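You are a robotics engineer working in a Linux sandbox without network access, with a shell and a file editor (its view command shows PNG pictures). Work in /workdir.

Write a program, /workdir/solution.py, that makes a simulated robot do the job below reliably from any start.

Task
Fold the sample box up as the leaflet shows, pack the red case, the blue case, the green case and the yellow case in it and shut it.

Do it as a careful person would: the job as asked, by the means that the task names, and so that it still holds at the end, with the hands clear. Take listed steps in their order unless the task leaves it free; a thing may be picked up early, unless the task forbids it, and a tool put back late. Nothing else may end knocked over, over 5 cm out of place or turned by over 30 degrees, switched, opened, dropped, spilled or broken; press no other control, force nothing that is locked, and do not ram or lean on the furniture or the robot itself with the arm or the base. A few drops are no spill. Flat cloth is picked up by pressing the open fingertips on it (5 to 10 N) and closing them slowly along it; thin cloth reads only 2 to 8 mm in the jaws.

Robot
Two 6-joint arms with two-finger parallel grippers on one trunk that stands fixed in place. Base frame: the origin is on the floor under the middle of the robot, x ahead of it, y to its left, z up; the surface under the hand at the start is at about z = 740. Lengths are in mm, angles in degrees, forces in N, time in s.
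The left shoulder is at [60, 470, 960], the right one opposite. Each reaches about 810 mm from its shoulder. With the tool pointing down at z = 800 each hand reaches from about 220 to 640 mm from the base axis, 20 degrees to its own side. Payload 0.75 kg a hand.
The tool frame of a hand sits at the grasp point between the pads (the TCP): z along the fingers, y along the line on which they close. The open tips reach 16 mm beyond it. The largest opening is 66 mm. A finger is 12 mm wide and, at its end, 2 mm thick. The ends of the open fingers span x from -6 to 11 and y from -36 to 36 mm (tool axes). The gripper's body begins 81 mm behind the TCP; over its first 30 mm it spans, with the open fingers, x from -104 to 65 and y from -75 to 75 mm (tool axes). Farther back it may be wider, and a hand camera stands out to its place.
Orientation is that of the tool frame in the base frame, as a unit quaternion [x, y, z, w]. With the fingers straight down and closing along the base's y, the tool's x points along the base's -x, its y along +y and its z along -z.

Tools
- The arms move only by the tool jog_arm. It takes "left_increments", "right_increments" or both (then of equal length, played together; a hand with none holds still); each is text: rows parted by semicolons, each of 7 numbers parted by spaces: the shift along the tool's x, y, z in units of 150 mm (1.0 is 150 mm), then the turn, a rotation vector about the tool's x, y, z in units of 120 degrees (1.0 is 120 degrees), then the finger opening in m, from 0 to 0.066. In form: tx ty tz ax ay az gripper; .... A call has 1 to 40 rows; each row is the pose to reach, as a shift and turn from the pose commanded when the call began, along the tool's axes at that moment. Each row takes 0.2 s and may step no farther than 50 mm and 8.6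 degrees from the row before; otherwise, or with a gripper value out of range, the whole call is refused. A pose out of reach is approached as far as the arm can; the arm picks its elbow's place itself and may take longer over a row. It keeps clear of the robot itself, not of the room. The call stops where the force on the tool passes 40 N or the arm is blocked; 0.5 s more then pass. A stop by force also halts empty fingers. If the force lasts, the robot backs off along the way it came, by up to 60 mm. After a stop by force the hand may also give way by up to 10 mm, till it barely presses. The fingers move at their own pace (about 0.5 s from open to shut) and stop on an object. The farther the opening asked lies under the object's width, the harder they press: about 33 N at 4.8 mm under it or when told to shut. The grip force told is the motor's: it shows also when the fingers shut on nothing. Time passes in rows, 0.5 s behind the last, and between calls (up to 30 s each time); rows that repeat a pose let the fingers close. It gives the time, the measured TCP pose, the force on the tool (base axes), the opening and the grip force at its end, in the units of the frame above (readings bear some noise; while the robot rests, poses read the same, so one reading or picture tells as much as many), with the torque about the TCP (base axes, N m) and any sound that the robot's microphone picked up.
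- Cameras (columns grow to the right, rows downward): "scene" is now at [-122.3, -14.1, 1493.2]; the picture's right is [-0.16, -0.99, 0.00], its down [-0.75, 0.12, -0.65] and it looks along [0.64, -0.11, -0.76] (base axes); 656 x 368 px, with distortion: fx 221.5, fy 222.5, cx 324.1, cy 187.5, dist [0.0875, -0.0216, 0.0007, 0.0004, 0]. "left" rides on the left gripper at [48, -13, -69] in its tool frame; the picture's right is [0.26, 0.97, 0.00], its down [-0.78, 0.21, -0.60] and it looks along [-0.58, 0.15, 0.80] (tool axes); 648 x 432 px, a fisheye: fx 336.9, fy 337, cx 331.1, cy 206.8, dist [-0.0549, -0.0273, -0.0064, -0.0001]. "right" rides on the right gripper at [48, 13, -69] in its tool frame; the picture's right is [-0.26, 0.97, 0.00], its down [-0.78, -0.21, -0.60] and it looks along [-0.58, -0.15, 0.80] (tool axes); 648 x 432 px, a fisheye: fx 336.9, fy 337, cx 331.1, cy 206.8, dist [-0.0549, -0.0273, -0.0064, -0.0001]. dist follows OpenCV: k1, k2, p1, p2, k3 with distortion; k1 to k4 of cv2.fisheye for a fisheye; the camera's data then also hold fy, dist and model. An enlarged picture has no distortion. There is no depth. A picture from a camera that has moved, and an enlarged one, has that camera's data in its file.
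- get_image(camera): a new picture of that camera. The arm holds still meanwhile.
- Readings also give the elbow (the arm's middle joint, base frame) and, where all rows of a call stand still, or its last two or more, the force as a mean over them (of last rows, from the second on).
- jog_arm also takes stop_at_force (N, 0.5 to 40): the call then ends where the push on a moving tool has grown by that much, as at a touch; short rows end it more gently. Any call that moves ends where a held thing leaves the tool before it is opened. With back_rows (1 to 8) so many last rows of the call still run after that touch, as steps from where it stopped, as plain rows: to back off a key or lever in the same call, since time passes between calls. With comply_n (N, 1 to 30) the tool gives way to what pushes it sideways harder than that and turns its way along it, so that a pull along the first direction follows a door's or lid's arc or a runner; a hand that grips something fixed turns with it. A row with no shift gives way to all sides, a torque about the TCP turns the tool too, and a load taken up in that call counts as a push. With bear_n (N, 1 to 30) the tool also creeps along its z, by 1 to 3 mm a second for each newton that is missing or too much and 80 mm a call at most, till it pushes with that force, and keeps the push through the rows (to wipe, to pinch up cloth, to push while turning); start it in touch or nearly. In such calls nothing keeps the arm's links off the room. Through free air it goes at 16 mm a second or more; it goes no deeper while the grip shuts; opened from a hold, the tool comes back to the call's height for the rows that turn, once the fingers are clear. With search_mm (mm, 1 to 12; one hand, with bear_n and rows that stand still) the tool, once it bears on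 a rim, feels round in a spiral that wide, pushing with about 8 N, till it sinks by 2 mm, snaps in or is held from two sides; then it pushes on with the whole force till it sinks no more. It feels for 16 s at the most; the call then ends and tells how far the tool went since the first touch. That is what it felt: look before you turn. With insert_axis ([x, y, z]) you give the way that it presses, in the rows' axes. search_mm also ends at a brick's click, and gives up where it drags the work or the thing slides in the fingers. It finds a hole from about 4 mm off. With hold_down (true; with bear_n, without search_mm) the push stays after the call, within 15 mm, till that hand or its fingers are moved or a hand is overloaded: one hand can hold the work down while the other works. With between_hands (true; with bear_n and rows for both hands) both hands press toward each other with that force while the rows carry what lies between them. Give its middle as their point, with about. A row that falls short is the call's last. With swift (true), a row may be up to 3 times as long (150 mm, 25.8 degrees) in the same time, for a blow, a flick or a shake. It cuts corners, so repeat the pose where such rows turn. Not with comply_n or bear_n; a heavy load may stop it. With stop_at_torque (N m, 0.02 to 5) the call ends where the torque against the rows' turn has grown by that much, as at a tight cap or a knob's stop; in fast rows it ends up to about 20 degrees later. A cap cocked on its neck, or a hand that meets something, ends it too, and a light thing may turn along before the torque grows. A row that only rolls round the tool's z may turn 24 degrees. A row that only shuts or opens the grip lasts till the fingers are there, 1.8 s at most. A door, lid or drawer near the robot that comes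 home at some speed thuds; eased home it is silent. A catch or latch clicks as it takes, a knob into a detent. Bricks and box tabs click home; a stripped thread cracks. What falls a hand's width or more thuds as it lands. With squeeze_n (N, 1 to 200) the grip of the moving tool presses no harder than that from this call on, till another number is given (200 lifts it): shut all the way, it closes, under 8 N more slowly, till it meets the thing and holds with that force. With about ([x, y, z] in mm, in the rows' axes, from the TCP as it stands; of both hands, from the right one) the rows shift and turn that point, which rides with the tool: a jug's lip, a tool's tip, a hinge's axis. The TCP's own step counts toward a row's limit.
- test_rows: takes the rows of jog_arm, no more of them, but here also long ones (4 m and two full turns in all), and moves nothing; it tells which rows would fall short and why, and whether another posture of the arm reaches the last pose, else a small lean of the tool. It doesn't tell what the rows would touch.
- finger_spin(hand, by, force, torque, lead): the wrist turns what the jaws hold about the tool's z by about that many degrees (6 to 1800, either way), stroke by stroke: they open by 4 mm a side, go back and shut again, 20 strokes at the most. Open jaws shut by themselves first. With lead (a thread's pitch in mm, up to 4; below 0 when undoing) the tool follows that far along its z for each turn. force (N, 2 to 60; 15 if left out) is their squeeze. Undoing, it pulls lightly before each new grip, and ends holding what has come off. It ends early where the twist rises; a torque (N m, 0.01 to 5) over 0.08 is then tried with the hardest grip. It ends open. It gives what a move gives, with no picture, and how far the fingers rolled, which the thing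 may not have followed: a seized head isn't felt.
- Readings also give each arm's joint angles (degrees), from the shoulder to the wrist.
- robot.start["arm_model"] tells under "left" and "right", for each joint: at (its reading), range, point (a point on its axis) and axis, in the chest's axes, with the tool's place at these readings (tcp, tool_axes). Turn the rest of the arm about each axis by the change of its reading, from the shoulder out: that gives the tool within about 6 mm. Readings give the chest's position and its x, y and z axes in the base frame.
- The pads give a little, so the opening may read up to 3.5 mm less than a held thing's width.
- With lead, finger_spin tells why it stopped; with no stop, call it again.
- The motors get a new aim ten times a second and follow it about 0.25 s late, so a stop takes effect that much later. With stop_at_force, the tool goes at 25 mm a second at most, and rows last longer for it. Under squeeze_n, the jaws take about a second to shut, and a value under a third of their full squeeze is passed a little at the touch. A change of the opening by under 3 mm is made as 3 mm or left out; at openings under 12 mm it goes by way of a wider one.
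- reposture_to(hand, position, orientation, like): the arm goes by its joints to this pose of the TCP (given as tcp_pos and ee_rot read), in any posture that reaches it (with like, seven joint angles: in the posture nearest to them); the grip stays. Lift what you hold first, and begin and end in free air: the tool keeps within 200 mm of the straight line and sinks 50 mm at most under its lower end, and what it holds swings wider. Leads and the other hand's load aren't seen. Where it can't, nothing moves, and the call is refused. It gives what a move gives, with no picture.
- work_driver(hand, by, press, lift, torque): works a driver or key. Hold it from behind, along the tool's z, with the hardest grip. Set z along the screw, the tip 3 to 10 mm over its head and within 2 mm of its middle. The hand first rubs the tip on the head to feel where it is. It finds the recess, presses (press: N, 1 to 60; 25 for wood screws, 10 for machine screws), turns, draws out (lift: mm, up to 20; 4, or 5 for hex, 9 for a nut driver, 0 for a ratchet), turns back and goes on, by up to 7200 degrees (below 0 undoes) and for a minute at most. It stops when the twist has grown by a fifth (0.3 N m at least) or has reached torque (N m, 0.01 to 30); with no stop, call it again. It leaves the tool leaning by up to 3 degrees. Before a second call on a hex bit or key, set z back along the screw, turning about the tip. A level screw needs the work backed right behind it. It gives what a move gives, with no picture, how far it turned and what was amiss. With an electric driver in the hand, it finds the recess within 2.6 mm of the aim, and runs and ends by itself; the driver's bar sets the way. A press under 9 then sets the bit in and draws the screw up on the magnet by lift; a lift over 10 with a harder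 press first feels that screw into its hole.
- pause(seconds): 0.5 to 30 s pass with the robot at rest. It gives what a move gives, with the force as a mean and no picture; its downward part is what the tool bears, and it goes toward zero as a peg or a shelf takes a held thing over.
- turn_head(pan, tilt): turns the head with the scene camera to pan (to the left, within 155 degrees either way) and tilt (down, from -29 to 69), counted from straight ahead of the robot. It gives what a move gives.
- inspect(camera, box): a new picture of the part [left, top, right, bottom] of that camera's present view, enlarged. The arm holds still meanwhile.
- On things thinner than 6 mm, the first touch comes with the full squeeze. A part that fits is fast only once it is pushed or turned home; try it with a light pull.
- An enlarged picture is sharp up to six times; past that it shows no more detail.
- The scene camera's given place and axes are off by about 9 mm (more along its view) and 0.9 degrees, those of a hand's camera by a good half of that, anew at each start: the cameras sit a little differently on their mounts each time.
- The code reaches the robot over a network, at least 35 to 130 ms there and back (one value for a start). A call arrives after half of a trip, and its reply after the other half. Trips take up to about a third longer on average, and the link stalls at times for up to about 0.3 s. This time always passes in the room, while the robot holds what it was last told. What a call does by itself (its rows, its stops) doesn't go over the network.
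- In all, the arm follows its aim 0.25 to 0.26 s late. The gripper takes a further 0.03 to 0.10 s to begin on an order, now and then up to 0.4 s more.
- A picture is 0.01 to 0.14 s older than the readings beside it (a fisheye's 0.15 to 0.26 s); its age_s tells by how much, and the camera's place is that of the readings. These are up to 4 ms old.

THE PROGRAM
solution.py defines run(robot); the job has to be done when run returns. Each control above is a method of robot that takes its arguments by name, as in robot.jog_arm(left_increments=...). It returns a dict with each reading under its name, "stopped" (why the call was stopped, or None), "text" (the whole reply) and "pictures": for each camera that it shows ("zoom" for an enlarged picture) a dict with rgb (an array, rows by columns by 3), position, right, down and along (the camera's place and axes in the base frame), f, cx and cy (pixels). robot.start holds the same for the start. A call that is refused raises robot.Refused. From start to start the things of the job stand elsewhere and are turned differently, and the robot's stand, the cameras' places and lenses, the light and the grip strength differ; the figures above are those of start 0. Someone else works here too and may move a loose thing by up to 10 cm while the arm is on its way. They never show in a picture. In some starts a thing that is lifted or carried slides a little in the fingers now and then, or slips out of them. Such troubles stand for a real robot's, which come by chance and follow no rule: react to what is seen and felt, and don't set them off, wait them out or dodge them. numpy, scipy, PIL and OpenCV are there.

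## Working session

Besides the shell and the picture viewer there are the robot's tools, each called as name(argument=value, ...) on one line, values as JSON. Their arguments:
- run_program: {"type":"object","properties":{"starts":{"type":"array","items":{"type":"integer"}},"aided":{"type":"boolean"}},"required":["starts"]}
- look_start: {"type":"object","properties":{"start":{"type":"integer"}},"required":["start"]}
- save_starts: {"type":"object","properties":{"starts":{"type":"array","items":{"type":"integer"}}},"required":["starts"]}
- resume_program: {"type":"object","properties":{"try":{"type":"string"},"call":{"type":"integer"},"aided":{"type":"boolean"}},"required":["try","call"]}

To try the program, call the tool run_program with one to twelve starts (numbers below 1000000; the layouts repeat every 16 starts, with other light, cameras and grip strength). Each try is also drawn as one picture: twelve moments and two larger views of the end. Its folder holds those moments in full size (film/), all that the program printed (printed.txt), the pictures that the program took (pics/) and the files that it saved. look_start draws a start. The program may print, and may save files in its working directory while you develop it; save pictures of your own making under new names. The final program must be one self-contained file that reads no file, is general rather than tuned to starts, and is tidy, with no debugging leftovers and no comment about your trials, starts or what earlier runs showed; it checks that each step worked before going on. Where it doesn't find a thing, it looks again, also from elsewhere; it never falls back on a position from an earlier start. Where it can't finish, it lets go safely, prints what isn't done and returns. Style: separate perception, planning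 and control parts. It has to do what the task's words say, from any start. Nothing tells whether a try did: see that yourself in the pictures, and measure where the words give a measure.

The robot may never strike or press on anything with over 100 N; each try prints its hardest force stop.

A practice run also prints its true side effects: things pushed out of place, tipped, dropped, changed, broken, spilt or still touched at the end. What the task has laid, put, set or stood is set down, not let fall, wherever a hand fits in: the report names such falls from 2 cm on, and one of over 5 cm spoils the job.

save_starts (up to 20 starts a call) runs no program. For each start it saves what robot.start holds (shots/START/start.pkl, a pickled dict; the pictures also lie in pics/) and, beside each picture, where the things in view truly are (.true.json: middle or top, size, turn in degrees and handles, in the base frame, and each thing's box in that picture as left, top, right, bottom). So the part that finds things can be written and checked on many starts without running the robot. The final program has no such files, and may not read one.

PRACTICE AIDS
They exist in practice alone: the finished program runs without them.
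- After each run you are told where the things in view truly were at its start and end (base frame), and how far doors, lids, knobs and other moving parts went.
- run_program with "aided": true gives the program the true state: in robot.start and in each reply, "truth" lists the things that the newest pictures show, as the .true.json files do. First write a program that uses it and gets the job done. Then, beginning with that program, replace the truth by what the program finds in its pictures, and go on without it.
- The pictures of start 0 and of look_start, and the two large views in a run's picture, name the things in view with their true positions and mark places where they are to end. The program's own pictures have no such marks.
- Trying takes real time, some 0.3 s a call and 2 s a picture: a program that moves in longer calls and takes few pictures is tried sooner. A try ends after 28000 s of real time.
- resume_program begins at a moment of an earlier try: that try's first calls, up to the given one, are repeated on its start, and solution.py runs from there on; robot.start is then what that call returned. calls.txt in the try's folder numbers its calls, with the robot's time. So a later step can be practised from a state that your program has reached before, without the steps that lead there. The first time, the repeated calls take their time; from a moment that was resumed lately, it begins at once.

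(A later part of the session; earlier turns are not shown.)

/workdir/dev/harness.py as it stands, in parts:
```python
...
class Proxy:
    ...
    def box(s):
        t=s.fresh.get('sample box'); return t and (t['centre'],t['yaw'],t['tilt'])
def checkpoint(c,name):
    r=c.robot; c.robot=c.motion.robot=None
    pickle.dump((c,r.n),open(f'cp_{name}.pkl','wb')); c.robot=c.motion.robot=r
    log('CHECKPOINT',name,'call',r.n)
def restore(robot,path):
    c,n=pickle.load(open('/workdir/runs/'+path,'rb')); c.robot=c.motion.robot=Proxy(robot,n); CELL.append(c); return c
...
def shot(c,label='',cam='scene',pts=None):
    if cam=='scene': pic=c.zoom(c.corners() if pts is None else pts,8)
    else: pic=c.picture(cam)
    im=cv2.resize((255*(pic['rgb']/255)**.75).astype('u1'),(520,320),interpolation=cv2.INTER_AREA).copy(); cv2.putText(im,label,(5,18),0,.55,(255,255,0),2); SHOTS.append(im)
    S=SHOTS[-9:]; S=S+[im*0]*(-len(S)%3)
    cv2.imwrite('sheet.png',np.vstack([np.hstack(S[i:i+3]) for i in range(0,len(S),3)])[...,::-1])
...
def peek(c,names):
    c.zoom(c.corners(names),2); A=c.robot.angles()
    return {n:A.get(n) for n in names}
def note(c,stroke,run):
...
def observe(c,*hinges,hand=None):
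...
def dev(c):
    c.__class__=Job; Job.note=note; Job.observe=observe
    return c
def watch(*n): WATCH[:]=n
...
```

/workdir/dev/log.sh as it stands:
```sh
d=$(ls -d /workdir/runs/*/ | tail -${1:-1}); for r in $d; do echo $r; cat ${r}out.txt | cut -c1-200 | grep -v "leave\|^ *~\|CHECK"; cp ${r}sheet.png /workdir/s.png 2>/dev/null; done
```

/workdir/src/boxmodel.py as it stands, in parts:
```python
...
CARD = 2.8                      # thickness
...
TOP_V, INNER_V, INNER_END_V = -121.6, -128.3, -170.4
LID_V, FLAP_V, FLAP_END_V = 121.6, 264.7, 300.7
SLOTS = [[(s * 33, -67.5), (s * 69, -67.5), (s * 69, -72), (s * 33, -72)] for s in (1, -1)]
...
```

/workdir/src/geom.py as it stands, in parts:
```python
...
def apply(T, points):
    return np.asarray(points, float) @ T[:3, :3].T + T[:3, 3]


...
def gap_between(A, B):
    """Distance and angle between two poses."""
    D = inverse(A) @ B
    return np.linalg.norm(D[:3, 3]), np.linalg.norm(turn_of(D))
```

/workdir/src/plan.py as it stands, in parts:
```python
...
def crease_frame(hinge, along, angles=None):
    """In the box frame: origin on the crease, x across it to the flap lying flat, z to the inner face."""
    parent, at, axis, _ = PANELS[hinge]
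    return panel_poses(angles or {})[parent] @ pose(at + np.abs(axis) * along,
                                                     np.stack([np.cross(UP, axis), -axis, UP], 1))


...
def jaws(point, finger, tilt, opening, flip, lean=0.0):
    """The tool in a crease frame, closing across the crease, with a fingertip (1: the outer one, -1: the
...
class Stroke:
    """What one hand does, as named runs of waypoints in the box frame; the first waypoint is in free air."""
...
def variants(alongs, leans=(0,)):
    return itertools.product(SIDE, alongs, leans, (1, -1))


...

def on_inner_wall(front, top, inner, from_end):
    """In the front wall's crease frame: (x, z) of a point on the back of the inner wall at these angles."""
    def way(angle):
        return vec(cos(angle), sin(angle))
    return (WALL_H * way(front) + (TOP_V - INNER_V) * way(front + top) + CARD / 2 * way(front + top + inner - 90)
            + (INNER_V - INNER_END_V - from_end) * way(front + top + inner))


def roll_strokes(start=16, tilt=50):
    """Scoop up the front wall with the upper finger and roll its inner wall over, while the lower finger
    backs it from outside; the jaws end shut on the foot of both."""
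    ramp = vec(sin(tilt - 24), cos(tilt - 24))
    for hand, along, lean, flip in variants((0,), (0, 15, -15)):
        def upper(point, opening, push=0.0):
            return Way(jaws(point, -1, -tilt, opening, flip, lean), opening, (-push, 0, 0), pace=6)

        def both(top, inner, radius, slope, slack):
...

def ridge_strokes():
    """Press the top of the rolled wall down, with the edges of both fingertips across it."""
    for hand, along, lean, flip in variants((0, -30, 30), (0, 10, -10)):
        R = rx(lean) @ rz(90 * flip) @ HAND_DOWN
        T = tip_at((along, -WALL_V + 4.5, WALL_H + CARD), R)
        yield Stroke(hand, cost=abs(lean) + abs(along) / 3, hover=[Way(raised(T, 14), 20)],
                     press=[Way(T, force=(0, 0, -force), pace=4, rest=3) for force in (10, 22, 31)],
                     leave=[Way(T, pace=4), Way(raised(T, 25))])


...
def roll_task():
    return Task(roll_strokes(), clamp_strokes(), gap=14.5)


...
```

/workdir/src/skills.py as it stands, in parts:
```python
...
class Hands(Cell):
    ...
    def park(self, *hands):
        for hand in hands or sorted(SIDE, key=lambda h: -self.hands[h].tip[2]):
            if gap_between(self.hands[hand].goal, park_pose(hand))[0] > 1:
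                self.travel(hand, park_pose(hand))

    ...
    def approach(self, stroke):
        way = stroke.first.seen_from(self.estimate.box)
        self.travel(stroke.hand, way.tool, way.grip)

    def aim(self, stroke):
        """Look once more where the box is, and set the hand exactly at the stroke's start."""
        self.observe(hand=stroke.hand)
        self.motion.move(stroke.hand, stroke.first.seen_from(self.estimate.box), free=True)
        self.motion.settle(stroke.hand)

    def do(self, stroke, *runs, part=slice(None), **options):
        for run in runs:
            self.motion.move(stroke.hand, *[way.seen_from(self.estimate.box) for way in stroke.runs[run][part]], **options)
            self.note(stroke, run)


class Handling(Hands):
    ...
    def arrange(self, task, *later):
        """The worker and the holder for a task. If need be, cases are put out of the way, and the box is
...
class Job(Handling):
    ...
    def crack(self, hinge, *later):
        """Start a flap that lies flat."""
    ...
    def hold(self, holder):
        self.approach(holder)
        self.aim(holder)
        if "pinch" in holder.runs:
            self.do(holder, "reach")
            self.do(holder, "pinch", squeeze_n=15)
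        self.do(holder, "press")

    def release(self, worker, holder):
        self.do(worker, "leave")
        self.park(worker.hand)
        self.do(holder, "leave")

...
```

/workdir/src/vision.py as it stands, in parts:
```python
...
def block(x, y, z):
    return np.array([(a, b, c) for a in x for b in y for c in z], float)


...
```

```bash
cd /workdir; for s in 0 1 2 5; do echo START $s; awk '/== front t/{f=1} f' runs/076_start$s/out.txt | grep -v "^   [lr] leave\|grip\|put" | awk '{print} /front:[1-9]/{exit}' | cut -c1-130 | tail -24; done
```

```text
START 0
== front t 574.5
   r press tip [23.2 -1.2  0.2] off [ 2.9 -1.2  0.2] F [ 1.7 -1.8 33. ] w 55.1 7.1  
   r tilt tip [17.1 -1.1 17.3] off [ 3.5 -1.1  1.5] F [ 5.8 -6.7 27.9] w 51.9 7.7  
sync [346. -13.  12.] tilt 0 top:10
   r press tip [24.5 -1.2  0.1] off [ 4.2 -1.2  0.1] F [ 2.2 -2.6 26. ] w 53.6 0.5  
   r tilt tip [18.  -1.3 16.6] off [ 4.4 -1.3  0.8] F [ 7.4 -5.9 27.2] w 49.6 7.9  
sync [348. -11.  13.] tilt 0 top:16 inner:3
sync [348. -11.  13.] tilt 0 
   l reach tip [7.7 0.9 4.8] off [-2.2  0.9 -2.5] F [-1.5  2.   1.6] w 36.0 0.1  
   l pinch tip [-1.8  0.2  6.7] off [-1.7  0.2  0.2] F [ 0.8 -2.  -0.4] w 2.0 25.8  
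   l press tip [-1.9  0.5  6.4] off [-1.8  0.5  2.5] F [-1.3  0.6 23.3] w 2.3 17.3  
   r fold tip [ 5.3  2.6 53.2] off [-0.8  2.6  2.5] F [ 2.6 -2.4  3.6] w 20.3 0.1  
   r roll tip [-11.1  -4.3  53.6] off [-9.3 -4.3  4.4] F [12.6 -7.9 17.5] w 21.5 0.0  
   r roll tip [-13.2  -4.1  51.7] off [-7.5 -4.1  8.9] F [  9.3 -10.6  28. ] w 22.0 0.1  
   r roll tip [-14.7  -3.8  48.9] off [-8.3 -3.8 14.3] F [  1.8 -12.   28. ] w 22.3 0.0  
   r roll tip [-16.1  -3.2  47.2] off [-7.9 -3.2 20.2] F [  6.2 -16.1  31.5] w 24.9 0.0  
   STOP stopped in row 4 (right hand): the force on the tool passed its limit at 41 N (the readings are from after the stop); the 
sync [333.  26.  12.] tilt 0 front:52 top:39 inner:4 side+:82 be+:84 side-:81
START 1
   l pinch tip [-1.4  0.3  6.7] off [-1.2  0.3  0.2] F [ 1.6 -0.6  1.4] w 1.8 33.1  
   l press tip [-1.2  0.3  5.7] off [-1.1  0.3  1.8] F [-0.9  0.8 19.1] w 2.2 17.5  
   r fold tip [ 5.8  1.9 52.7] off [-0.3  1.9  2.1] F [ 3.8 -0.4  2.2] w 20.2 0.1  
   r roll tip [-7.6 -3.2 52.9] off [-5.7 -3.2  3.7] F [ 4.8 -0.1  5.6] w 22.4 0.9  
   r roll tip [-8.6 -2.4 45. ] off [-2.9 -2.4  2.3] F [ 0.   0.2 11.5] w 26.8 3.5  
   r roll tip [-5.5 -2.3 39.1] off [ 0.9 -2.3  4.6] F [ 2.  -2.7 19.5] w 24.0 2.1  
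   r roll tip [-10.   -0.8  35.3] off [-1.8 -0.8  8.3] F [ 1.8 -4.1 16.7] w 27.0 1.1  
   r roll tip [-9.7  1.1 14. ] off [-0.3  1.1  2.5] F [-2.5 -0.2  6.1] w 27.2 2.4  
   r swing tip [-6.9  0.5 16.4] off [-4.7  0.5  5.1] F [-4.9  1.9  0.5] w 8.6 21.1  
   r loosen tip [-3.5  1.1 11.7] off [ 0.5  1.1 -0.3] F [-2.8  0.8 -1.5] w 26.2 0.1  
   r pinch tip [-5.9 -0.8 12.4] off [-1.9 -0.8  0.4] F [-4.2  1.6 -0.1] w 10.0 8.3  
   r loosen tip [-5.8 -0.8 12.7] off [-1.8 -0.8  0.7] F [ 0.1 -0.8  0.5] w 26.4 1.1  
   r pinch tip [-6.3 -1.4 12.7] off [-2.3 -1.4  0.7] F [ 0.8 -0.9  0.5] w 13.2 7.4  
   r loosen tip [-5.5 -1.6 12.3] off [-1.5 -1.6  0.3] F [ 0.4 -1.2  1.1] w 26.4 1.4  
   r pinch tip [-6.1 -1.1 13.1] off [-2.1 -1.1  1.1] F [-4.3  1.1 -0.2] w 13.6 7.8  
   r loosen tip [-6.3 -0.7 13.7] off [-2.3 -0.7  1.7] F [ 1.2 -1.   1.8] w 26.8 0.4  
   r pinch tip [-5.4 -1.8 12.4] off [-1.4 -1.8  0.4] F [-2.6 -1.3  2. ] w 14.6 4.1  
   r loosen tip [-4.5 -1.8 11.8] off [-0.5 -1.8 -0.2] F [-1.9 -1.   1.4] w 25.8 0.4  
   r pinch tip [-4.7 -1.8 11.6] off [-0.7 -1.8 -0.4] F [-2.2 -1.   5.7] w 14.0 8.6  
   r loosen tip [-3.7 -1.3 12.5] off [ 0.3 -1.3  0.5] F [-4.1  0.7 -1.8] w 26.2 0.9  
   r pinch tip [-5.2 -0.  12.2] off [-1.2 -0.   0.2] F [ 4.1 -2.8  3.5] w 14.8 5.6  
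   r loosen tip [-5.6  0.6 13.2] off [-1.6  0.6  1.2] F [-5.3  1.4 -1.9] w 26.0 0.8  
   r pinch tip [-4.2  0.5 12.2] off [-0.2  0.5  0.2] F [-1.3 -0.4  6.4] w 12.8 10.6  
sync [371.   2. -16.] tilt 0 front:51 top:54 inner:58 side+:84 side-:83 be-:84
START 2
   l pinch tip [-1.1 -2.4  7.9] off [-0.9 -2.4  1.5] F [ 2.5 -2.9 -0.8] w 2.0 33.1  
   l press tip [-1.1 -1.9  7.4] off [-0.9 -1.9  3.6] F [-0.1  0.2 22.7] w 2.2 17.3  
   r fold tip [ 6.3  1.4 52.1] off [0.2 1.4 1.4] F [ 3.1 -1.2  1.1] w 20.2 0.0  
   r roll tip [-9.4 -6.5 49.4] off [-7.6 -6.5  0.2] F [ 7.7 -0.7  6.8] w 21.8 0.2  
   r roll tip [-11.6  -6.   43.7] off [-5.9 -6.   1. ] F [ 2.7 -2.1  9.6] w 26.2 2.2  
   r roll tip [-11.2  -6.2  40.1] off [-4.8 -6.2  5.5] F [-0.7 -6.3 17.6] w 24.8 4.2  
   r roll tip [-10.3  -3.5  31.2] off [-2.1 -3.5  4.3] F [-2.3 -5.1 12. ] w 24.5 3.0  
   r roll tip [-10.7   1.4  16.1] off [-1.4  1.4  4.6] F [-2.5 -2.1  6.4] w 28.0 2.2  
   r swing tip [-7.5  2.2 17.7] off [-5.2  2.2  6.4] F [-4.7  5.3 -1.3] w 9.0 17.0  
   r loosen tip [-7.4  0.1 13.5] off [-3.4  0.1  1.5] F [-4.1  2.7 -2.1] w 26.0 1.1  
   r pinch tip [-7.2 -1.1 12.9] off [-3.2 -1.1  0.9] F [-2.9  2.3  3.9] w 14.2 5.3  
   r loosen tip [-6.7 -1.2 12.6] off [-2.7 -1.2  0.6] F [-0.9 -1.8  0.7] w 26.5 0.5  
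   r pinch tip [-6.7 -1.  12.3] off [-2.7 -1.   0.3] F [ 0.3 -3.  -0.2] w 14.0 7.5  
   r loosen tip [-5.9 -0.8 11.9] off [-1.9 -0.8 -0.1] F [-2.5  0.9  0.5] w 26.2 1.1  
   r pinch tip [-6.7 -0.9 12.7] off [-2.7 -0.9  0.7] F [-3.8  3.1  0.1] w 14.0 7.6  
   r loosen tip [-6.9 -0.6 13.2] off [-2.9 -0.6  1.2] F [-0.5 -2.1  2.3] w 26.0 0.8  
   r pinch tip [-6.6 -0.7 12.3] off [-2.6 -0.7  0.3] F [-0.6 -2.5  0.1] w 14.0 7.2  
   r loosen tip [-6.1 -0.8 14.7] off [-2.1 -0.8  2.7] F [-3.8  3.  -1.7] w 26.5 0.6  
   r pinch tip [-6.3 -0.9 14. ] off [-2.3 -0.9  2. ] F [-0.1 -2.5  1.6] w 13.5 9.6  
   r loosen tip [-5.8 -0.6 13.7] off [-1.8 -0.6  1.7] F [ 0.5 -2.2  1.7] w 26.5 0.8  
   r pinch tip [-6.5 -0.4 13.5] off [-2.5 -0.4  1.5] F [-0.6 -2.   3.2] w 14.0 6.1  
   r loosen tip [-5.  -1.3  9.7] off [-1.  -1.3 -2.3] F [-2.3  2.2  1.6] w 26.2 0.7  
   r pinch tip [-6.2 -1.6 11.9] off [-2.2 -1.6 -0.1] F [ 1.2 -2.9  0. ] w 13.5 10.8  
sync [373. -20.   7.] tilt 0 front:51 top:55 inner:57 side+:83 be+:84 side-:84
START 5
== front t 642.8
   r press tip [23.2 -3.5 -5.2] off [ 2.9 -3.5 -5.2] F [ 0.1  0.7 22.9] w 55.2 6.8  
   r tilt tip [16.3 -4.7 12.1] off [ 2.7 -4.7 -3.7] F [ 6.  -8.9 24.9] w 52.2 7.5  
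sync [387. -38.  10.] tilt 0 top:10
   r press tip [22.7 -4.7 -5.1] off [ 2.4 -4.7 -5.2] F [-1.8 -0.3 23.6] w 53.4 1.6  
   r tilt tip [16.4 -6.  11.2] off [ 2.8 -6.  -4.6] F [ 5.4 -7.4 26.1] w 49.2 7.7  
sync [390. -38.  11.] tilt 0 top:16
   l reach tip [11.8 -0.5  7.6] off [ 1.9 -0.5  0.3] F [-1.5  2.6  0.6] w 36.3 0.0  
   l pinch tip [-0.4 -1.1  8. ] off [-0.3 -1.1  1.5] F [ 2.2 -2.3  0.3] w 2.1 32.7  
   l press tip [-0.8 -1.4  7.5] off [-0.6 -1.4  3.6] F [-1.1  1.  19.3] w 2.1 17.1  
   r fold tip [ 4.3  1.7 53.9] off [-1.8  1.7  3.2] F [ 1.4 -2.5  4.1] w 20.7 0.5  
   r roll tip [-14.1  -5.4  55.6] off [-12.3  -5.4   6.4] F [ 9.6 -4.  15.7] w 20.4 0.2  
   r roll tip [-18.   -4.2  53.3] off [-12.2  -4.2  10.5] F [ 4.6 -7.  25.5] w 23.1 0.1  
   r roll tip [-9.1 -4.2 46.7] off [-2.7 -4.2 12.2] F [  7.  -12.4  29. ] w 24.6 0.1  
   r roll tip [ 2.4  0.2 38.4] off [10.6  0.2 11.5] F [ 10.3 -16.3  27.6] w 26.1 2.5  
   STOP stopped in row 4 (right hand): the force on the tool passed its limit at 40 N (the readings are from after the stop); the 
sync [395. -19.  11.] tilt 0 front:50 top:57 inner:4 side+:82 be+:88 side-:80
```

```bash
cd /workdir; grep -A12 "^blank" runs/076_start5/out.txt | cut -c1-120; cat > solution.py <<'E'
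import sys; sys.path.insert(0,'/workdir/dev')
from harness import *
@guarded
def run(robot):
    c=dev(restore(robot,'076_start0/cp_front_ear-.pkl')); m=c.motion
    for k in range(2):
        c.crack('top',roll_task()); c.park(); c.observe('top','inner')
    worker,holder=c.arrange(roll_task()); c.hold(holder); c.approach(worker); c.aim(worker); checkpoint(c,'aim')
    print(worker.hand,worker.cost,holder.frame[:2,3])
    watch('front','top','inner','front ear+','side+')
    pts=apply(c.estimate.box,block((-110,110),(-170,0),(0,90)))
    for k in range(0,9,2):
        c.do(worker,'fold',part=slice(k,k+2),squeeze_n=200)
    shot(c,'risen',pts=pts); checkpoint(c,'risen')
    for k in range(6):
        c.do(worker,'roll',part=slice(k,k+1)); shot(c,'r%d'%k,pts=pts)
        if k in (1,3): shot(c,'r%d'%k,'right')
E
```

```text
blank [ 364. -144.   30.] 0.78 [326, 52]
fingers 63 0.14
left 1 160 174 [-0.   0.1 -0.   0.   0.   0. ] [ 349.4 -152.8   31.2]
left 2 165 207 [ 0.3  0.2 -0.1 -0.   0.  -0.1] [ 348.2 -152.8   31.4]
left 3 70 74 [-0.   0.3 -0.  -0.  -0.  -0. ] [ 346.3 -153.3   31.6]
left 4 146 170 [ 0.3 -0.1  0.1 -0.   0.  -0.1] [ 346.2 -153.    31.7]
fingers 49 0.14
right 1 197 200 [ 0. -0.  0. -0. -0. -0.] [ 344.7 -152.8   31.5]
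right 2 178 199 [-0.2  0.1  0.  -0.   0.  -0.1] [ 344.2 -153.1   31.5]
right 3 123 143 [ 0.   0.3  0.2 -0.   0.  -0. ] [ 347.8 -152.4   31.8]
right 4 156 167 [-0.3  0.2  0.4  0.1 -0.   0. ] [ 348.7 -151.9   31.9]
CHECKPOINT survey call 29
== side+ t 51.1
```

resume_program(try="076_start0", call=335, aided=true)

```text
start 0: the program ran to its end; ended at 705 s after 94 calls; force stops 0; side effects: flat box inner is still touched; flat box right side is still touched; picture: runs/077_start0/film.png
truly, at the start (base frame, mm): sample box middle [300.0, 25.0, 741.0], turned 32.0 degrees; red case middle [375.0, -298.0, 749.0], turned -1.0 degrees; sample box inside top [299.0, 26.0, 743.0], turned 32.0 degrees; blue case middle [406.0, -189.0, 749.0], turned 119.0 degrees; green case middle [337.0, 344.0, 749.0], turned 80.0 degrees; yellow case middle [562.0, 287.0, 749.0], turned -151.0 degrees; sample box right back ear middle [344.0, 169.0, 741.0], turned to 0.0 degrees (shut 90.0, open 0.0); sample box right lid wing middle [283.0, 246.0, 741.0], turned to 0.0 degrees (shut 90.0, open 0.0); sample box right side middle [397.0, 86.0, 741.0], turned to 0.0 degrees (shut 90.0, open 0.0); sample box wall top middle [367.0, -81.0, 741.0], turned to -0.0 degrees (shut 90.0, open 0.0); sample box inner wall middle [381.0, -103.0, 741.0], turned to 0.0 degrees (shut 90.0, open 0.0); sample box back wall middle [247.0, 109.0, 741.0], turned to -0.0 degrees (shut 90.0, open 0.0); sample box front wall middle [353.0, -59.0, 741.0], turned to -0.0 degrees (shut 90.0, open 0.0); sample box lid middle [197.0, 188.0, 741.0], turned to -0.0 degrees (shut 90.0, open 0.0); sample box left front ear middle [258.0, -122.0, 741.0], turned to -0.0 degrees (shut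 90.0, open 0.0); sample box lid flap middle [149.0, 264.0, 741.0], turned to 0.0 degrees (shut 90.0, open 0.0)
truly, at the end (base frame, mm): sample box middle [344.0, -8.0, 741.0], turned 11.0 degrees; red case middle [376.0, -498.0, 749.0], turned 0.0 degrees; sample box inside top [343.0, -7.0, 743.0], turned 11.0 degrees; blue case middle [375.0, -401.0, 749.0], turned 90.0 degrees; green case middle [337.0, 344.0, 749.0], turned 80.0 degrees; yellow case middle [562.0, 287.0, 749.0], turned -151.0 degrees; sample box wall top middle [358.0, -82.0, 790.0], turned to 21.2 degrees (shut 90.0, open 0.0); sample box inner wall middle [354.0, -62.0, 781.0], turned to 99.5 degrees (shut 90.0, open 0.0); sample box right side middle [433.0, 9.0, 764.0], turned to 92.0 degrees (shut 90.0, open 0.0); sample box front wall middle [359.0, -83.0, 764.0], turned to 90.7 degrees (shut 90.0, open 0.0); sample box right back ear middle [393.0, 78.0, 763.0], turned to 86.6 degrees (shut 90.0, open 0.0); sample box right front ear middle [419.0, -66.0, 763.0], turned to 94.3 degrees (shut 90.0, open 0.0); sample box left front ear middle [293.0, -92.0, 768.0], turned to 91.8 degrees (shut 90.0, open 0.0); sample box back wall middle [324.0, 89.0, 742.0], turned to 0.2 degrees (shut 90.0, open 0.0); sample box left side middle [251.0, -27.0, 764.0], turned to 82.0 degrees (shut 90.0, open 0.0); sample box left back ear middle [261.0, 50.0, 767.0], turned to 89.2 degrees (shut 90.0, open 0.0)
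truly, parts that move: sample box right back ear turns from 90 (shut) to 0 (open) degrees: 0 at the start, -5.4 to 154.8 on the way, 86.6 at the end; sample box right lid wing turns from 90 (shut) to 0 (open) degrees: 0 at the start, 0 to 1.1 on the way, 0.8 at the end; sample box right side turns from 90 (shut) to 0 (open) degrees: 0 at the start, 0 to 138.2 on the way, 92 at the end; sample box wall top turns from 90 (shut) to 0 (open) degrees: -0 at the start, -0 to 21.2 on the way, 21.2 at the end; sample box inner wall turns from 90 (shut) to 0 (open) degrees: 0 at the start, -0.1 to 99.5 on the way, 99.5 at the end; sample box back wall turns from 90 (shut) to 0 (open) degrees: -0 at the start, -0.8 to 0.4 on the way, 0.2 at the end; sample box front wall turns from 90 (shut) to 0 (open) degrees: -0 at the start, -0.2 to 91.4 on the way, 90.7 at the end; sample box lid turns from 90 (shut) to 0 (open) degrees: -0 at the start, -0.3 to 0.1 on the way, -0 at the end
```

```bash
cd /workdir; dev/log.sh | sed "s/'//g"; grep CHECK $(ls -d runs/*/ | tail -1)out.txt
```

```text
/workdir/runs/077_start0/
   r press tip [24.7 -1.1  0. ] off [ 4.5 -1.1  0. ] F [ 2.1 -2.5 30.9] w 54.8 4.1  
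   r tilt tip [17.7 -1.2 17.1] off [ 4.1 -1.2  1.3] F [ 8.  -7.8 28. ] w 51.3 4.7  
sync [346. -14.  12.] tilt 0 top:4 inner:8
   r press tip [23.7 -1.7  0.2] off [ 3.5 -1.7  0.2] F [ 0.7 -2.4 29.9] w 55.1 6.1  
   r tilt tip [16.1 -1.8 16.4] off [ 2.5 -1.8  0.6] F [ 4.8 -5.2 25.1] w 48.7 8.4  
sync [349. -13.  13.] tilt 0 top:5 inner:19
   grip red right 40.0 [3.1 1.6 1.4]
   put 40.0 [-0.5  0.1 -2. ] [-0.8 -0.2  2.1]
sync [349. -13.  13.] tilt 0 
   l reach tip [9.6 0.1 6. ] off [-0.3  0.1 -1.4] F [-1.8  3.2  1.4] w 36.2 0.1  
   l pinch tip [-0.7 -2.3  8.9] off [-0.6 -2.3  2.4] F [ 1.3 -1.7 -0.4] w 2.0 17.1  
   l press tip [-0.9 -0.7  7.8] off [-0.8 -0.7  3.9] F [-1.7 -0.1 19.8] w 2.3 17.7  
right 0 [91.5 18. ]
   r fold tip [88.5 -0.9  0.3] off [ 0.4 -0.9 -1.7] F [ 0.6 -1.2  1.6] w 0.0 25.6  {front: 0.0, top: 5.4, inner: 19.4, front ear+: 81.0, side+: 92.0}
   r fold tip [72.5 -0.1 30.6] off [ 2.2 -0.1 -1.8] F [ 1.9 -0.1 -2.6] w 0.0 25.5  {front: 7.3, top: 12.4, inner: 32.2, front ear+: 81.3, side+: 91.2}
   r fold tip [43.3  1.3 62.5] off [ 2.7  1.3 -2.6] F [ 2.5 -0.2 -0.5] w 0.0 25.5  {front: 35.0, top: 15.8, inner: 36.9, front ear+: 88.2, side+: 92.0}
   r fold tip [15.2  1.7 57.7] off [ 2.4  1.7 -1.2] F [ 3.3 -2.   1.4] w 9.6 0.0  {front: 70.9, top: 12.0, inner: 28.5, front ear+: 89.1, side+: 92.0}
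   r fold tip [ 3.9  2.5 54.7] off [-2.1  2.5  4.1] F [ 2.8 -2.7  8.1] w 20.9 1.9  {front: 84.0, top: 12.1, inner: 29.2, front ear+: 89.4, side+: 92.0}
   r roll tip [-9.5 -3.5 56.2] off [-9.9 -3.5  3. ] F [6.3 0.4 1.3] w 15.4 0.0  {front: 91.0, top: 13.8, inner: 28.4, front ear+: 97.9, side+: 91.8}
   r roll tip [-11.9  -4.8  54.1] off [-10.   -4.8   4.9] F [10.5 -4.6 17. ] w 22.6 2.5  {front: 91.4, top: 15.1, inner: 35.4, front ear+: 111.3, side+: 91.5}
   r roll tip [-12.8  -4.8  53.2] off [-8.6 -4.8  6.8] F [ 7.3 -4.6 22.2] w 22.3 1.4  {front: 91.4, top: 17.5, inner: 40.4, front ear+: 111.6, side+: 91.6}
   r roll tip [-13.1  -4.6  42.4] off [-7.4 -4.6 -0.3] F [ 1.1 -1.3 12.7] w 26.4 3.8  {front: 90.8, top: 20.5, inner: 76.1, front ear+: 94.3, side+: 92.0}
   r roll tip [-12.   -4.2  40.4] off [-5.4 -4.2  1.4] F [ 1.4 -4.7 17.6] w 26.4 3.7  {front: 90.8, top: 20.1, inner: 87.9, front ear+: 94.3, side+: 92.0}
   r roll tip [-10.8  -4.5  38.8] off [-4.4 -4.5  4.2] F [ 0.8 -8.  19.4] w 24.9 3.7  {front: 90.7, top: 21.1, inner: 99.2, front ear+: 94.3, side+: 92.0}
CHECKPOINT aim call 398
CHECKPOINT risen call 409
CHECKPOINT end call 429
```

View /workdir/s.png

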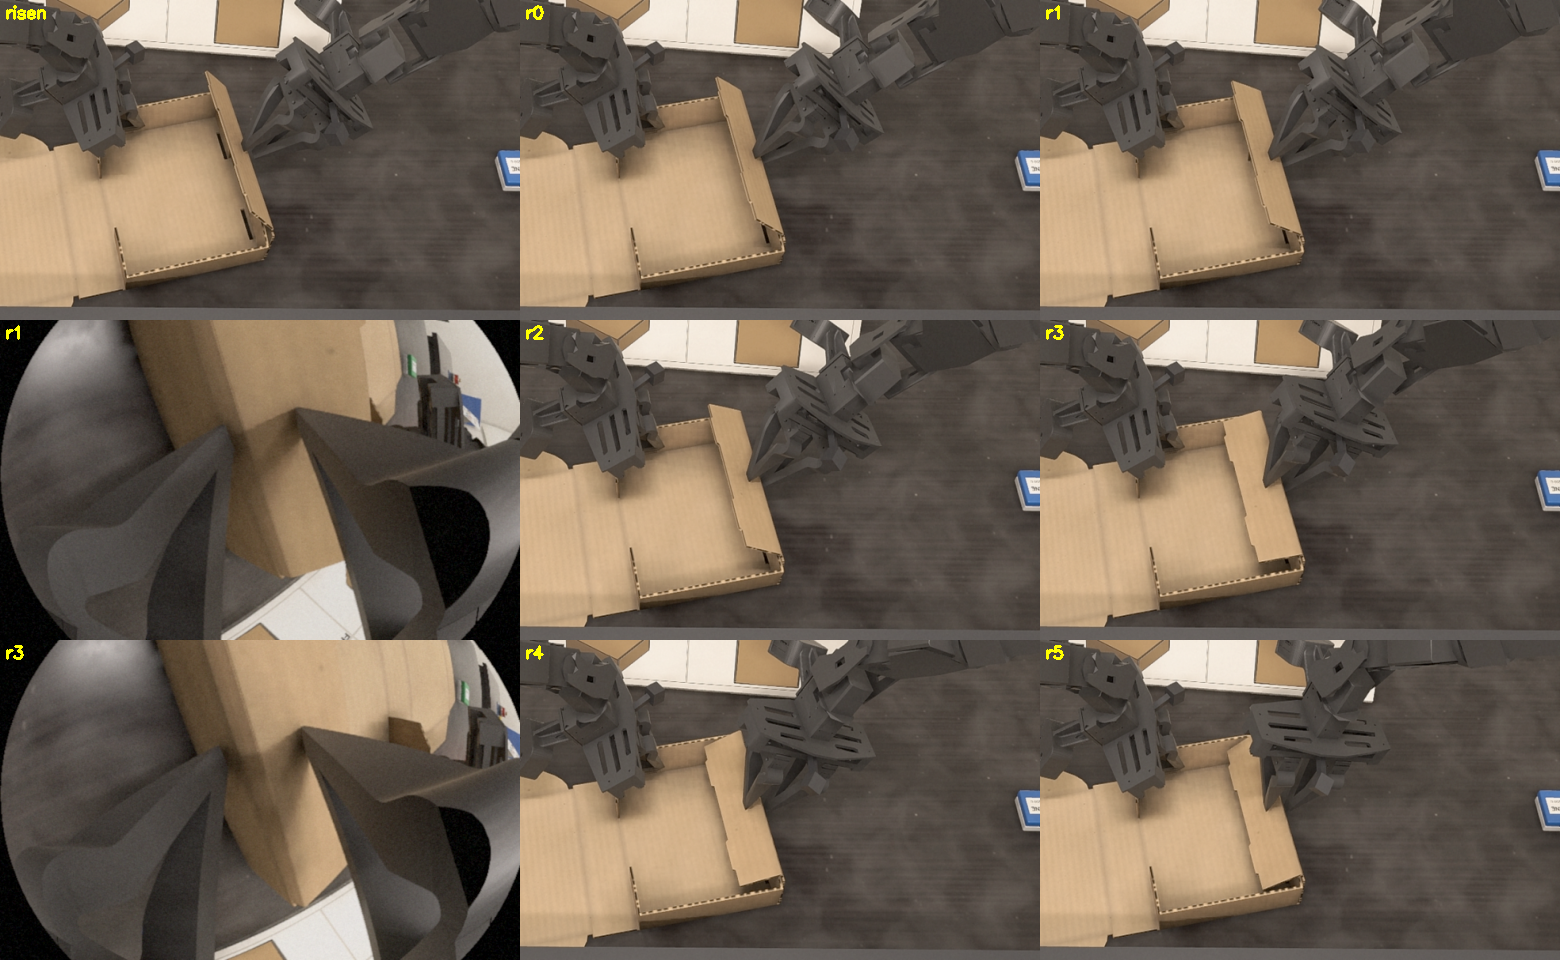

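```bash
cd /workdir; grep "press tip" runs/076_start5/out.txt | awk '{printf "%s %s|", $1, $0~/off/ ? substr($0,index($0,"off")+4,17) : ""}'; echo; python3 - <<'E'
s=open('src/plan.py').read()
a=s.index('def roll_strokes'); b=s.index('def ridge_strokes')
s=s[:a]+'''def roll_strokes(start=14, tilt=50):
    """Scoop up the front wall with the shut fingers, and crease its top by a push just above it. Then back the
    wall with the outer finger, roll the inner wall down with the other, pinch both walls at their foot, and
    drag the inner one down till its tabs click in."""
    ramp = vec(sin(tilt - 24), cos(tilt - 24))
    for hand, along, lean, flip in variants((0,), (0, 15, -15)):
        def shut(point, push=(0, 0, 0), pace=6, rest=0):
            return Way(jaws(point, -1, -tilt, 0, flip, lean), 0, push, pace, rest)

        def crease(top, force, slope):
            return shut(on_inner_wall(90, top, 20, 4.5), ry(-slope) @ (-force, 0, 0), 2, 1)

        def backed(x, z, slope, opening, push=(0, 0, 0), pace=6):
            return Way(jaws((x, z), 1, -slope, opening, flip, lean), opening, push, pace)

        def both(top, inner, radius, slope):
            point = on_inner_wall(90, top, inner, radius)
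            opening = (CARD / 2 - point[0]) / cos(slope)
            return Way(jaws(point, -1, -slope, opening, flip, lean), opening, (-3, 0, -5 * sin(top + inner)), 4)

        def astride(x, z, slope, opening, squeeze=0.0, **how):
            return Way(jaws((x, z), -1, slope, opening, flip, lean), opening - squeeze, **how)
        end = on_inner_wall(0, 1, start, INNER_H)
        scoop = [shut(on_inner_wall(*angles, INNER_H) - grip * ramp, (-1.5, 0, 0)) for angles, grip in
                 (((0, 1, start), end[1] - 1), ((6, 5, 22), 13), ((14, 10, 28), 15), ((30, 10, 30), 16))]
        rise = [shut(on_inner_wall(front, 12, 24, radius), (-2.5, 0, 0)) for front, radius in ((45, 26), (60, 18), (74, 9))]
        yield Stroke(hand, crease_frame("front", along), cost=abs(lean),
                     hover=[shut((end[0] + 8, 11))],
                     fold=[shut((end[0] + 8, 1.5))] + scoop + rise,
                     stand=[shut(on_inner_wall(88, 12, 20, 4), (-4, 0, -2), 4)],
                     crease=[crease(*state) for state in ((14, 12, 15), (24, 18, 25), (55, 19, 50), (85, 20, 75), (97, 24, 80))],
                     back=[shut(on_inner_wall(88, 60, 15, 6), (-3, 0, -3), 4), shut((30, 66), pace=10), shut((60, 85), pace=15)],
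                     gape=[backed(68, 52, 45, 54, pace=15)],
                     enter=[backed(36, 22, 45, 54, pace=10), backed(CARD / 2, 22, 45, 54, (-6, 0, 0))],
                     roll=[both(*state) for state in ((75, 15, 32, 25), (92, 20, 32, 12), (97, 38, 32, 5), (97, 56, 35, 0))],
                     swing=[astride(x, 12 + 0.12 * (x + 23.5), slope, 3.5 - x, squeeze, pace=1.5)
                            for x, slope, squeeze in ((-23.5, 4, 0), (-18, 7, 6), (-13, 7, 6), (-8, 4, 6))],
                     pinch=[astride(-8.5, 16, 0, 8.6, 8.6, pace=2, rest=2)],
                     click=[astride(-8.5, z, 0, 8.6, 8.6, force=(0, 0, -force), pace=1, rest=2)
                            for z, force in ((16, 10), (14, 20), (10, 26))],
                     leave=[astride(-8.5, 12, 0, 8.6, 8.6, rest=1), astride(-17, 12, 0, 26, rest=2), astride(-17, 62, 0, 26, pace=12)])


'''+s[b:]
s=s.replace('def on_inner_wall(front, top, inner, from_end):','def on_inner_wall(front, top, inner, radius):')
s=s.replace("+ (INNER_V - INNER_END_V - from_end) * way(front + top + inner))","+ radius * way(front + top + inner))")
open('src/plan.py','w').write(s)
s=open('src/boxmodel.py').read()
s=s.replace("LID_V, FLAP_V,","INNER_H = INNER_V - INNER_END_V\nLID_V, FLAP_V,",1)
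open('src/boxmodel.py','w').write(s)
s=open('dev/harness.py').read()
s+='''def again(c,task):
    """the worker and holder of a task that the hands are at"""
    def near(strokes,way): return min(strokes,key=lambda s:sum(gap_between(c.estimate.box@way(s).tool,c.hands[s.hand].goal)))
    h=near(task.holders,lambda s:s.runs['press'][-1])
    return min((s for s in task.workers if s.hand!=h.hand),key=lambda s:min(sum(gap_between(c.estimate.box@w.tool,c.hands[s.hand].goal)) for r in s.runs.values() for w in r)),h
def each(c,w,run,**o):
    for k in range(len(w.runs[run])): c.do(w,run,part=slice(k,k+1),**o)
'''
s=s.replace("return {n:A.get(n) for n in names}","return {n:A.get(n) for n in names} if len(names)<2 else [A.get(n) for n in names]+[c.robot.box() and c.robot.box()[0][:2]]")
open('dev/harness.py','w').write(s)
E
cat > solution.py <<'E'
import sys; sys.path.insert(0,'/workdir/dev')
from harness import *
@guarded
def run(robot):
    c=dev(restore(robot,'077_start0/cp_aim.pkl')); m=c.motion
    w,h=again(c,roll_task())
    watch('front','top','inner')
    c.do(w,'fold','stand',squeeze_n=200); checkpoint(c,'stand')
    each(c,w,'crease'); c.do(w,'back','gape'); checkpoint(c,'gape'); each(c,w,'enter'); each(c,w,'roll'); c.do(w,'swing','pinch'); checkpoint(c,'pinch')
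    each(c,w,'click',squeeze_n=12)
    c.release(w,h); c.park(); c.observe('front','top','inner')
E
```

```text
r [-1.7 -1.9 -5.5] |l [-0.6  1.9 -0.3] |r [-12.6   0.7  -8.|l [ 0.5  3.4 -0.2] |r [-5.5 -0.7 -1.6] |r [-3.8 -1.4 -4.3] |l [-0.7  2.7  0.1] |r [ 3.7  5.4 -4. ] |l [-0.2  4.9 -1. ] |r [-1.4  0.6 -1.7] |l [-1.6  4.5 -0.6] |r [-1.6  1.7 -1. ] |r [-4.7 -2.7 -4.8] |l [-0.4  1.7 -0.6] |r [-5.4 -3.9 -4.8] |r [-3.1 -3.2 -5.1] |l [-0.9  2.6 -0.3] |r [-3.2 -3.3 -4.7] |l [-2.1  4.9 -0.7] |l [-1.9  3.2 -0.7] |r [ 2.9 -3.5 -5.2] |r [ 2.4 -4.7 -5.2] |l [-0.6 -1.4  3.6] |l [-2.1 -0.8  4.3] |l [-1.3 -1.   3.4] |l [-1.4 -1.   3. ] |l [-1.5 -0.9  3.2] |l [-2.   0.7  1.3] |l [-1.2  0.2  3.1] |l [-2.2 -0.   3.2] |
```

resume_program(try="077_start0", call=398, aided=true)

```text
start 0: the program ran to its end; ended at 740 s after 51 calls; force stops 0; side effects: none; picture: runs/078_start0/film.png
truly, at the start (base frame, mm): sample box middle [300.0, 25.0, 741.0], turned 32.0 degrees; red case middle [375.0, -298.0, 749.0], turned -1.0 degrees; sample box inside top [299.0, 26.0, 743.0], turned 32.0 degrees; blue case middle [406.0, -189.0, 749.0], turned 119.0 degrees; green case middle [337.0, 344.0, 749.0], turned 80.0 degrees; yellow case middle [562.0, 287.0, 749.0], turned -151.0 degrees; sample box right back ear middle [344.0, 169.0, 741.0], turned to 0.0 degrees (shut 90.0, open 0.0); sample box right lid wing middle [283.0, 246.0, 741.0], turned to 0.0 degrees (shut 90.0, open 0.0); sample box right side middle [397.0, 86.0, 741.0], turned to 0.0 degrees (shut 90.0, open 0.0); sample box wall top middle [367.0, -81.0, 741.0], turned to -0.0 degrees (shut 90.0, open 0.0); sample box inner wall middle [381.0, -103.0, 741.0], turned to 0.0 degrees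 (shut 90.0, open 0.0); sample box back wall middle [247.0, 109.0, 741.0], turned to -0.0 degrees (shut 90.0, open 0.0); sample box front wall middle [353.0, -59.0, 741.0], turned to -0.0 degrees (shut 90.0, open 0.0); sample box lid middle [197.0, 188.0, 741.0], turned to -0.0 degrees (shut 90.0, open 0.0); sample box left front ear middle [258.0, -122.0, 741.0], turned to -0.0 degrees (shut 90.0, open 0.0); sample box lid flap middle [149.0, 264.0, 741.0], turned to 0.0 degrees (shut 90.0, open 0.0)
truly, at the end (base frame, mm): sample box middle [344.0, -9.0, 741.0], turned 12.0 degrees; red case middle [376.0, -498.0, 749.0], turned 0.0 degrees; sample box inside top [344.0, -8.0, 743.0], turned 12.0 degrees; blue case middle [375.0, -401.0, 749.0], turned 90.0 degrees; green case middle [337.0, 344.0, 749.0], turned 80.0 degrees; yellow case middle [562.0, 287.0, 749.0], turned -151.0 degrees; sample box lid flap middle [285.0, 267.0, 742.0], turned to 0.5 degrees (shut 90.0, open 0.0); sample box lid middle [304.0, 180.0, 742.0], turned to -0.2 degrees (shut 90.0, open 0.0); sample box right lid wing middle [405.0, 204.0, 742.0], turned to 0.8 degrees (shut 90.0, open 0.0); sample box inner wall middle [368.0, -117.0, 805.0], turned to 18.8 degrees (shut 90.0, open 0.0); sample box left lid wing middle [202.0, 161.0, 742.0], turned to 0.8 degrees (shut 90.0, open 0.0); sample box wall top middle [367.0, -113.0, 780.0], turned to 12.3 degrees (shut 90.0, open 0.0); sample box left front ear middle [293.0, -99.0, 770.0], turned to 82.5 degrees (shut 90.0, open 0.0); sample box front wall middle [363.0, -98.0, 759.0], turned to 51.4 degrees (shut 90.0, open 0.0); sample box back wall middle [324.0, 88.0, 742.0], turned to 0.1 degrees (shut 90.0, open 0.0); sample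 box right back ear middle [397.0, 78.0, 767.0], turned to 86.6 degrees (shut 90.0, open 0.0)
truly, parts that move: sample box right back ear turns from 90 (shut) to 0 (open) degrees: 0 at the start, 0 to 90.7 on the way, 86.6 at the end; sample box right lid wing turns from 90 (shut) to 0 (open) degrees: 0 at the start, 0 to 0.9 on the way, 0.8 at the end; sample box right side turns from 90 (shut) to 0 (open) degrees: 0 at the start, 0 to 92 on the way, 81.5 at the end; sample box wall top turns from 90 (shut) to 0 (open) degrees: -0 at the start, -0 to 29.8 on the way, 12.3 at the end; sample box inner wall turns from 90 (shut) to 0 (open) degrees: 0 at the start, -0.1 to 46.9 on the way, 18.8 at the end; sample box back wall turns from 90 (shut) to 0 (open) degrees: -0 at the start, -0 to 0.4 on the way, 0.1 at the end; sample box front wall turns from 90 (shut) to 0 (open) degrees: -0 at the start, -0.2 to 91.8 on the way, 51.4 at the end; sample box lid turns from 90 (shut) to 0 (open) degrees: -0 at the start, -0.2 to 0.1 on the way, -0.2 at the end
```

```bash
cd /workdir; dev/log.sh | sed "s/'//g"; grep CHECK $(ls -d runs/*/ | tail -1)out.txt
```

```text
/workdir/runs/078_start0/
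   r fold tip [15.6  2.  57.1] off [ 4.4  2.  -1.8] F [ 2.9 -2.   1.1] w 0.0 25.4  [69.3, 11.1, 26.2, [346.0, -11.0]]
   r stand tip [ 0.1  2.3 54.8] off [ 0.5  2.3 -1. ] F [ 3.2 -2.1  3.9] w 0.0 25.6  [87.8, 9.8, 23.0, [346.0, -11.0]]
   r crease tip [-3.1  1.5 54.9] off [-0.2  1.5 -1.2] F [ 7.1 -1.   2. ] w 0.0 25.7  [90.7, 10.3, 23.0, [345.0, -11.0]]
   r crease tip [-7.2 -0.4 54.6] off [-2.3 -0.4 -0.8] F [ 9.3 -1.9  5. ] w 0.0 26.6  [90.8, 13.3, 23.0, [345.0, -8.0]]
   r crease tip [-8.7 -0.3 53.8] off [ 0.8 -0.3  2.4] F [12.3 -6.6 20.2] w 0.0 25.2  [90.8, 21.9, 24.1, [345.0, -7.0]]
   r crease tip [-10.6  -0.1  53.4] off [ 0.8 -0.1  7.5] F [ 9.1 -6.5 26. ] w 0.0 26.3  [91.7, 27.4, 24.1, [345.0, -7.0]]
   r crease tip [-11.1   0.1  53.2] off [0.2 0.1 9.7] F [ 9.7 -7.6 31.2] w 0.0 25.5  [91.8, 29.8, 24.1, [345.0, -7.0]]
   r back tip [61.8  1.5 84.4] off [ 1.8  1.5 -0.6] F [-0.9  2.2 -1.4] w 0.0 25.8  [51.4, 12.3, 20.7, [345.0, -7.0]]
   r gape tip [49.7 -1.2 68.4] off [ 0.8 -1.2 -2.7] F [ 0.6 -2.2  1.3] w 53.9 0.1  [51.4, 12.3, 20.7, [345.0, -7.0]]
   r enter tip [18.6 -0.3 38. ] off [ 1.7 -0.3 -3.1] F [ 2.1 -1.9  1.1] w 53.9 0.2  [46.4, 11.5, 20.0, [345.0, -7.0]]
   r enter tip [-17.4   0.2  39.2] off [ 0.3  0.2 -1.9] F [ 4.5 -2.6  2.3] w 54.2 1.2  [74.7, 11.5, 20.0, [345.0, -7.0]]
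   r roll tip [-15.4  -2.9  31.3] off [ 3.1 -2.9 -7.6] F [ 2.2 -1.3 -0.5] w 43.5 1.4  [69.7, 11.6, 20.3, [345.0, -7.0]]
   r roll tip [-14.9  -2.3  23.3] off [ 2.8 -2.3 -6.8] F [ 4.  -2.3  1.2] w 40.9 0.9  [70.1, 11.6, 20.3, [345.0, -7.0]]
   r roll tip [-13.2  -1.8  15.9] off [ 1.3 -1.8 -5.4] F [ 3.3 -1.7  0.7] w 31.6 1.0  [75.6, 11.6, 20.3, [345.0, -7.0]]
   r roll tip [-10.8  -1.4   9.4] off [ 0.4 -1.4 -4.3] F [ 3.6 -2.4  1. ] w 25.2 0.7  [79.5, 11.6, 20.3, [345.0, -7.0]]
   r swing tip [-0.6  2.  14.1] off [ 1.7  2.  -0.2] F [-3.   4.  -1.7] w 5.5 1.5  [83.8, 8.3, 14.7, [345.0, -8.0]]
   r pinch tip [-2.   2.6 14.8] off [ 2.2  2.6 -1.2] F [-1.7  2.1  0.3] w 2.0 32.9  [87.1, 4.1, 9.9, [345.0, -9.0]]
   r click tip [-1.5  2.6 14. ] off [ 2.7  2.6 -2. ] F [-0.6  0.2  9.1] w 2.3 14.1  [87.0, 4.4, 9.9, [345.0, -9.0]]
   r click tip [-1.3  2.8 13.9] off [ 2.9  2.8 -0.1] F [ 1.  -0.6 18.3] w 2.3 14.9  [87.0, 4.5, 9.9, [345.0, -9.0]]
   r click tip [-0.9  2.5  9.2] off [ 3.3  2.5 -0.8] F [ 0.8  1.9 19.7] w 3.2 12.9  [83.9, 6.9, 14.0, [345.0, -9.0]]
sync [347. -12.  12.] tilt 0 front:51 top:12 inner:19 side+:82 be+:87
CHECKPOINT stand call 402
CHECKPOINT gape call 416
CHECKPOINT pinch call 432
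CHECKPOINT end call 449
```

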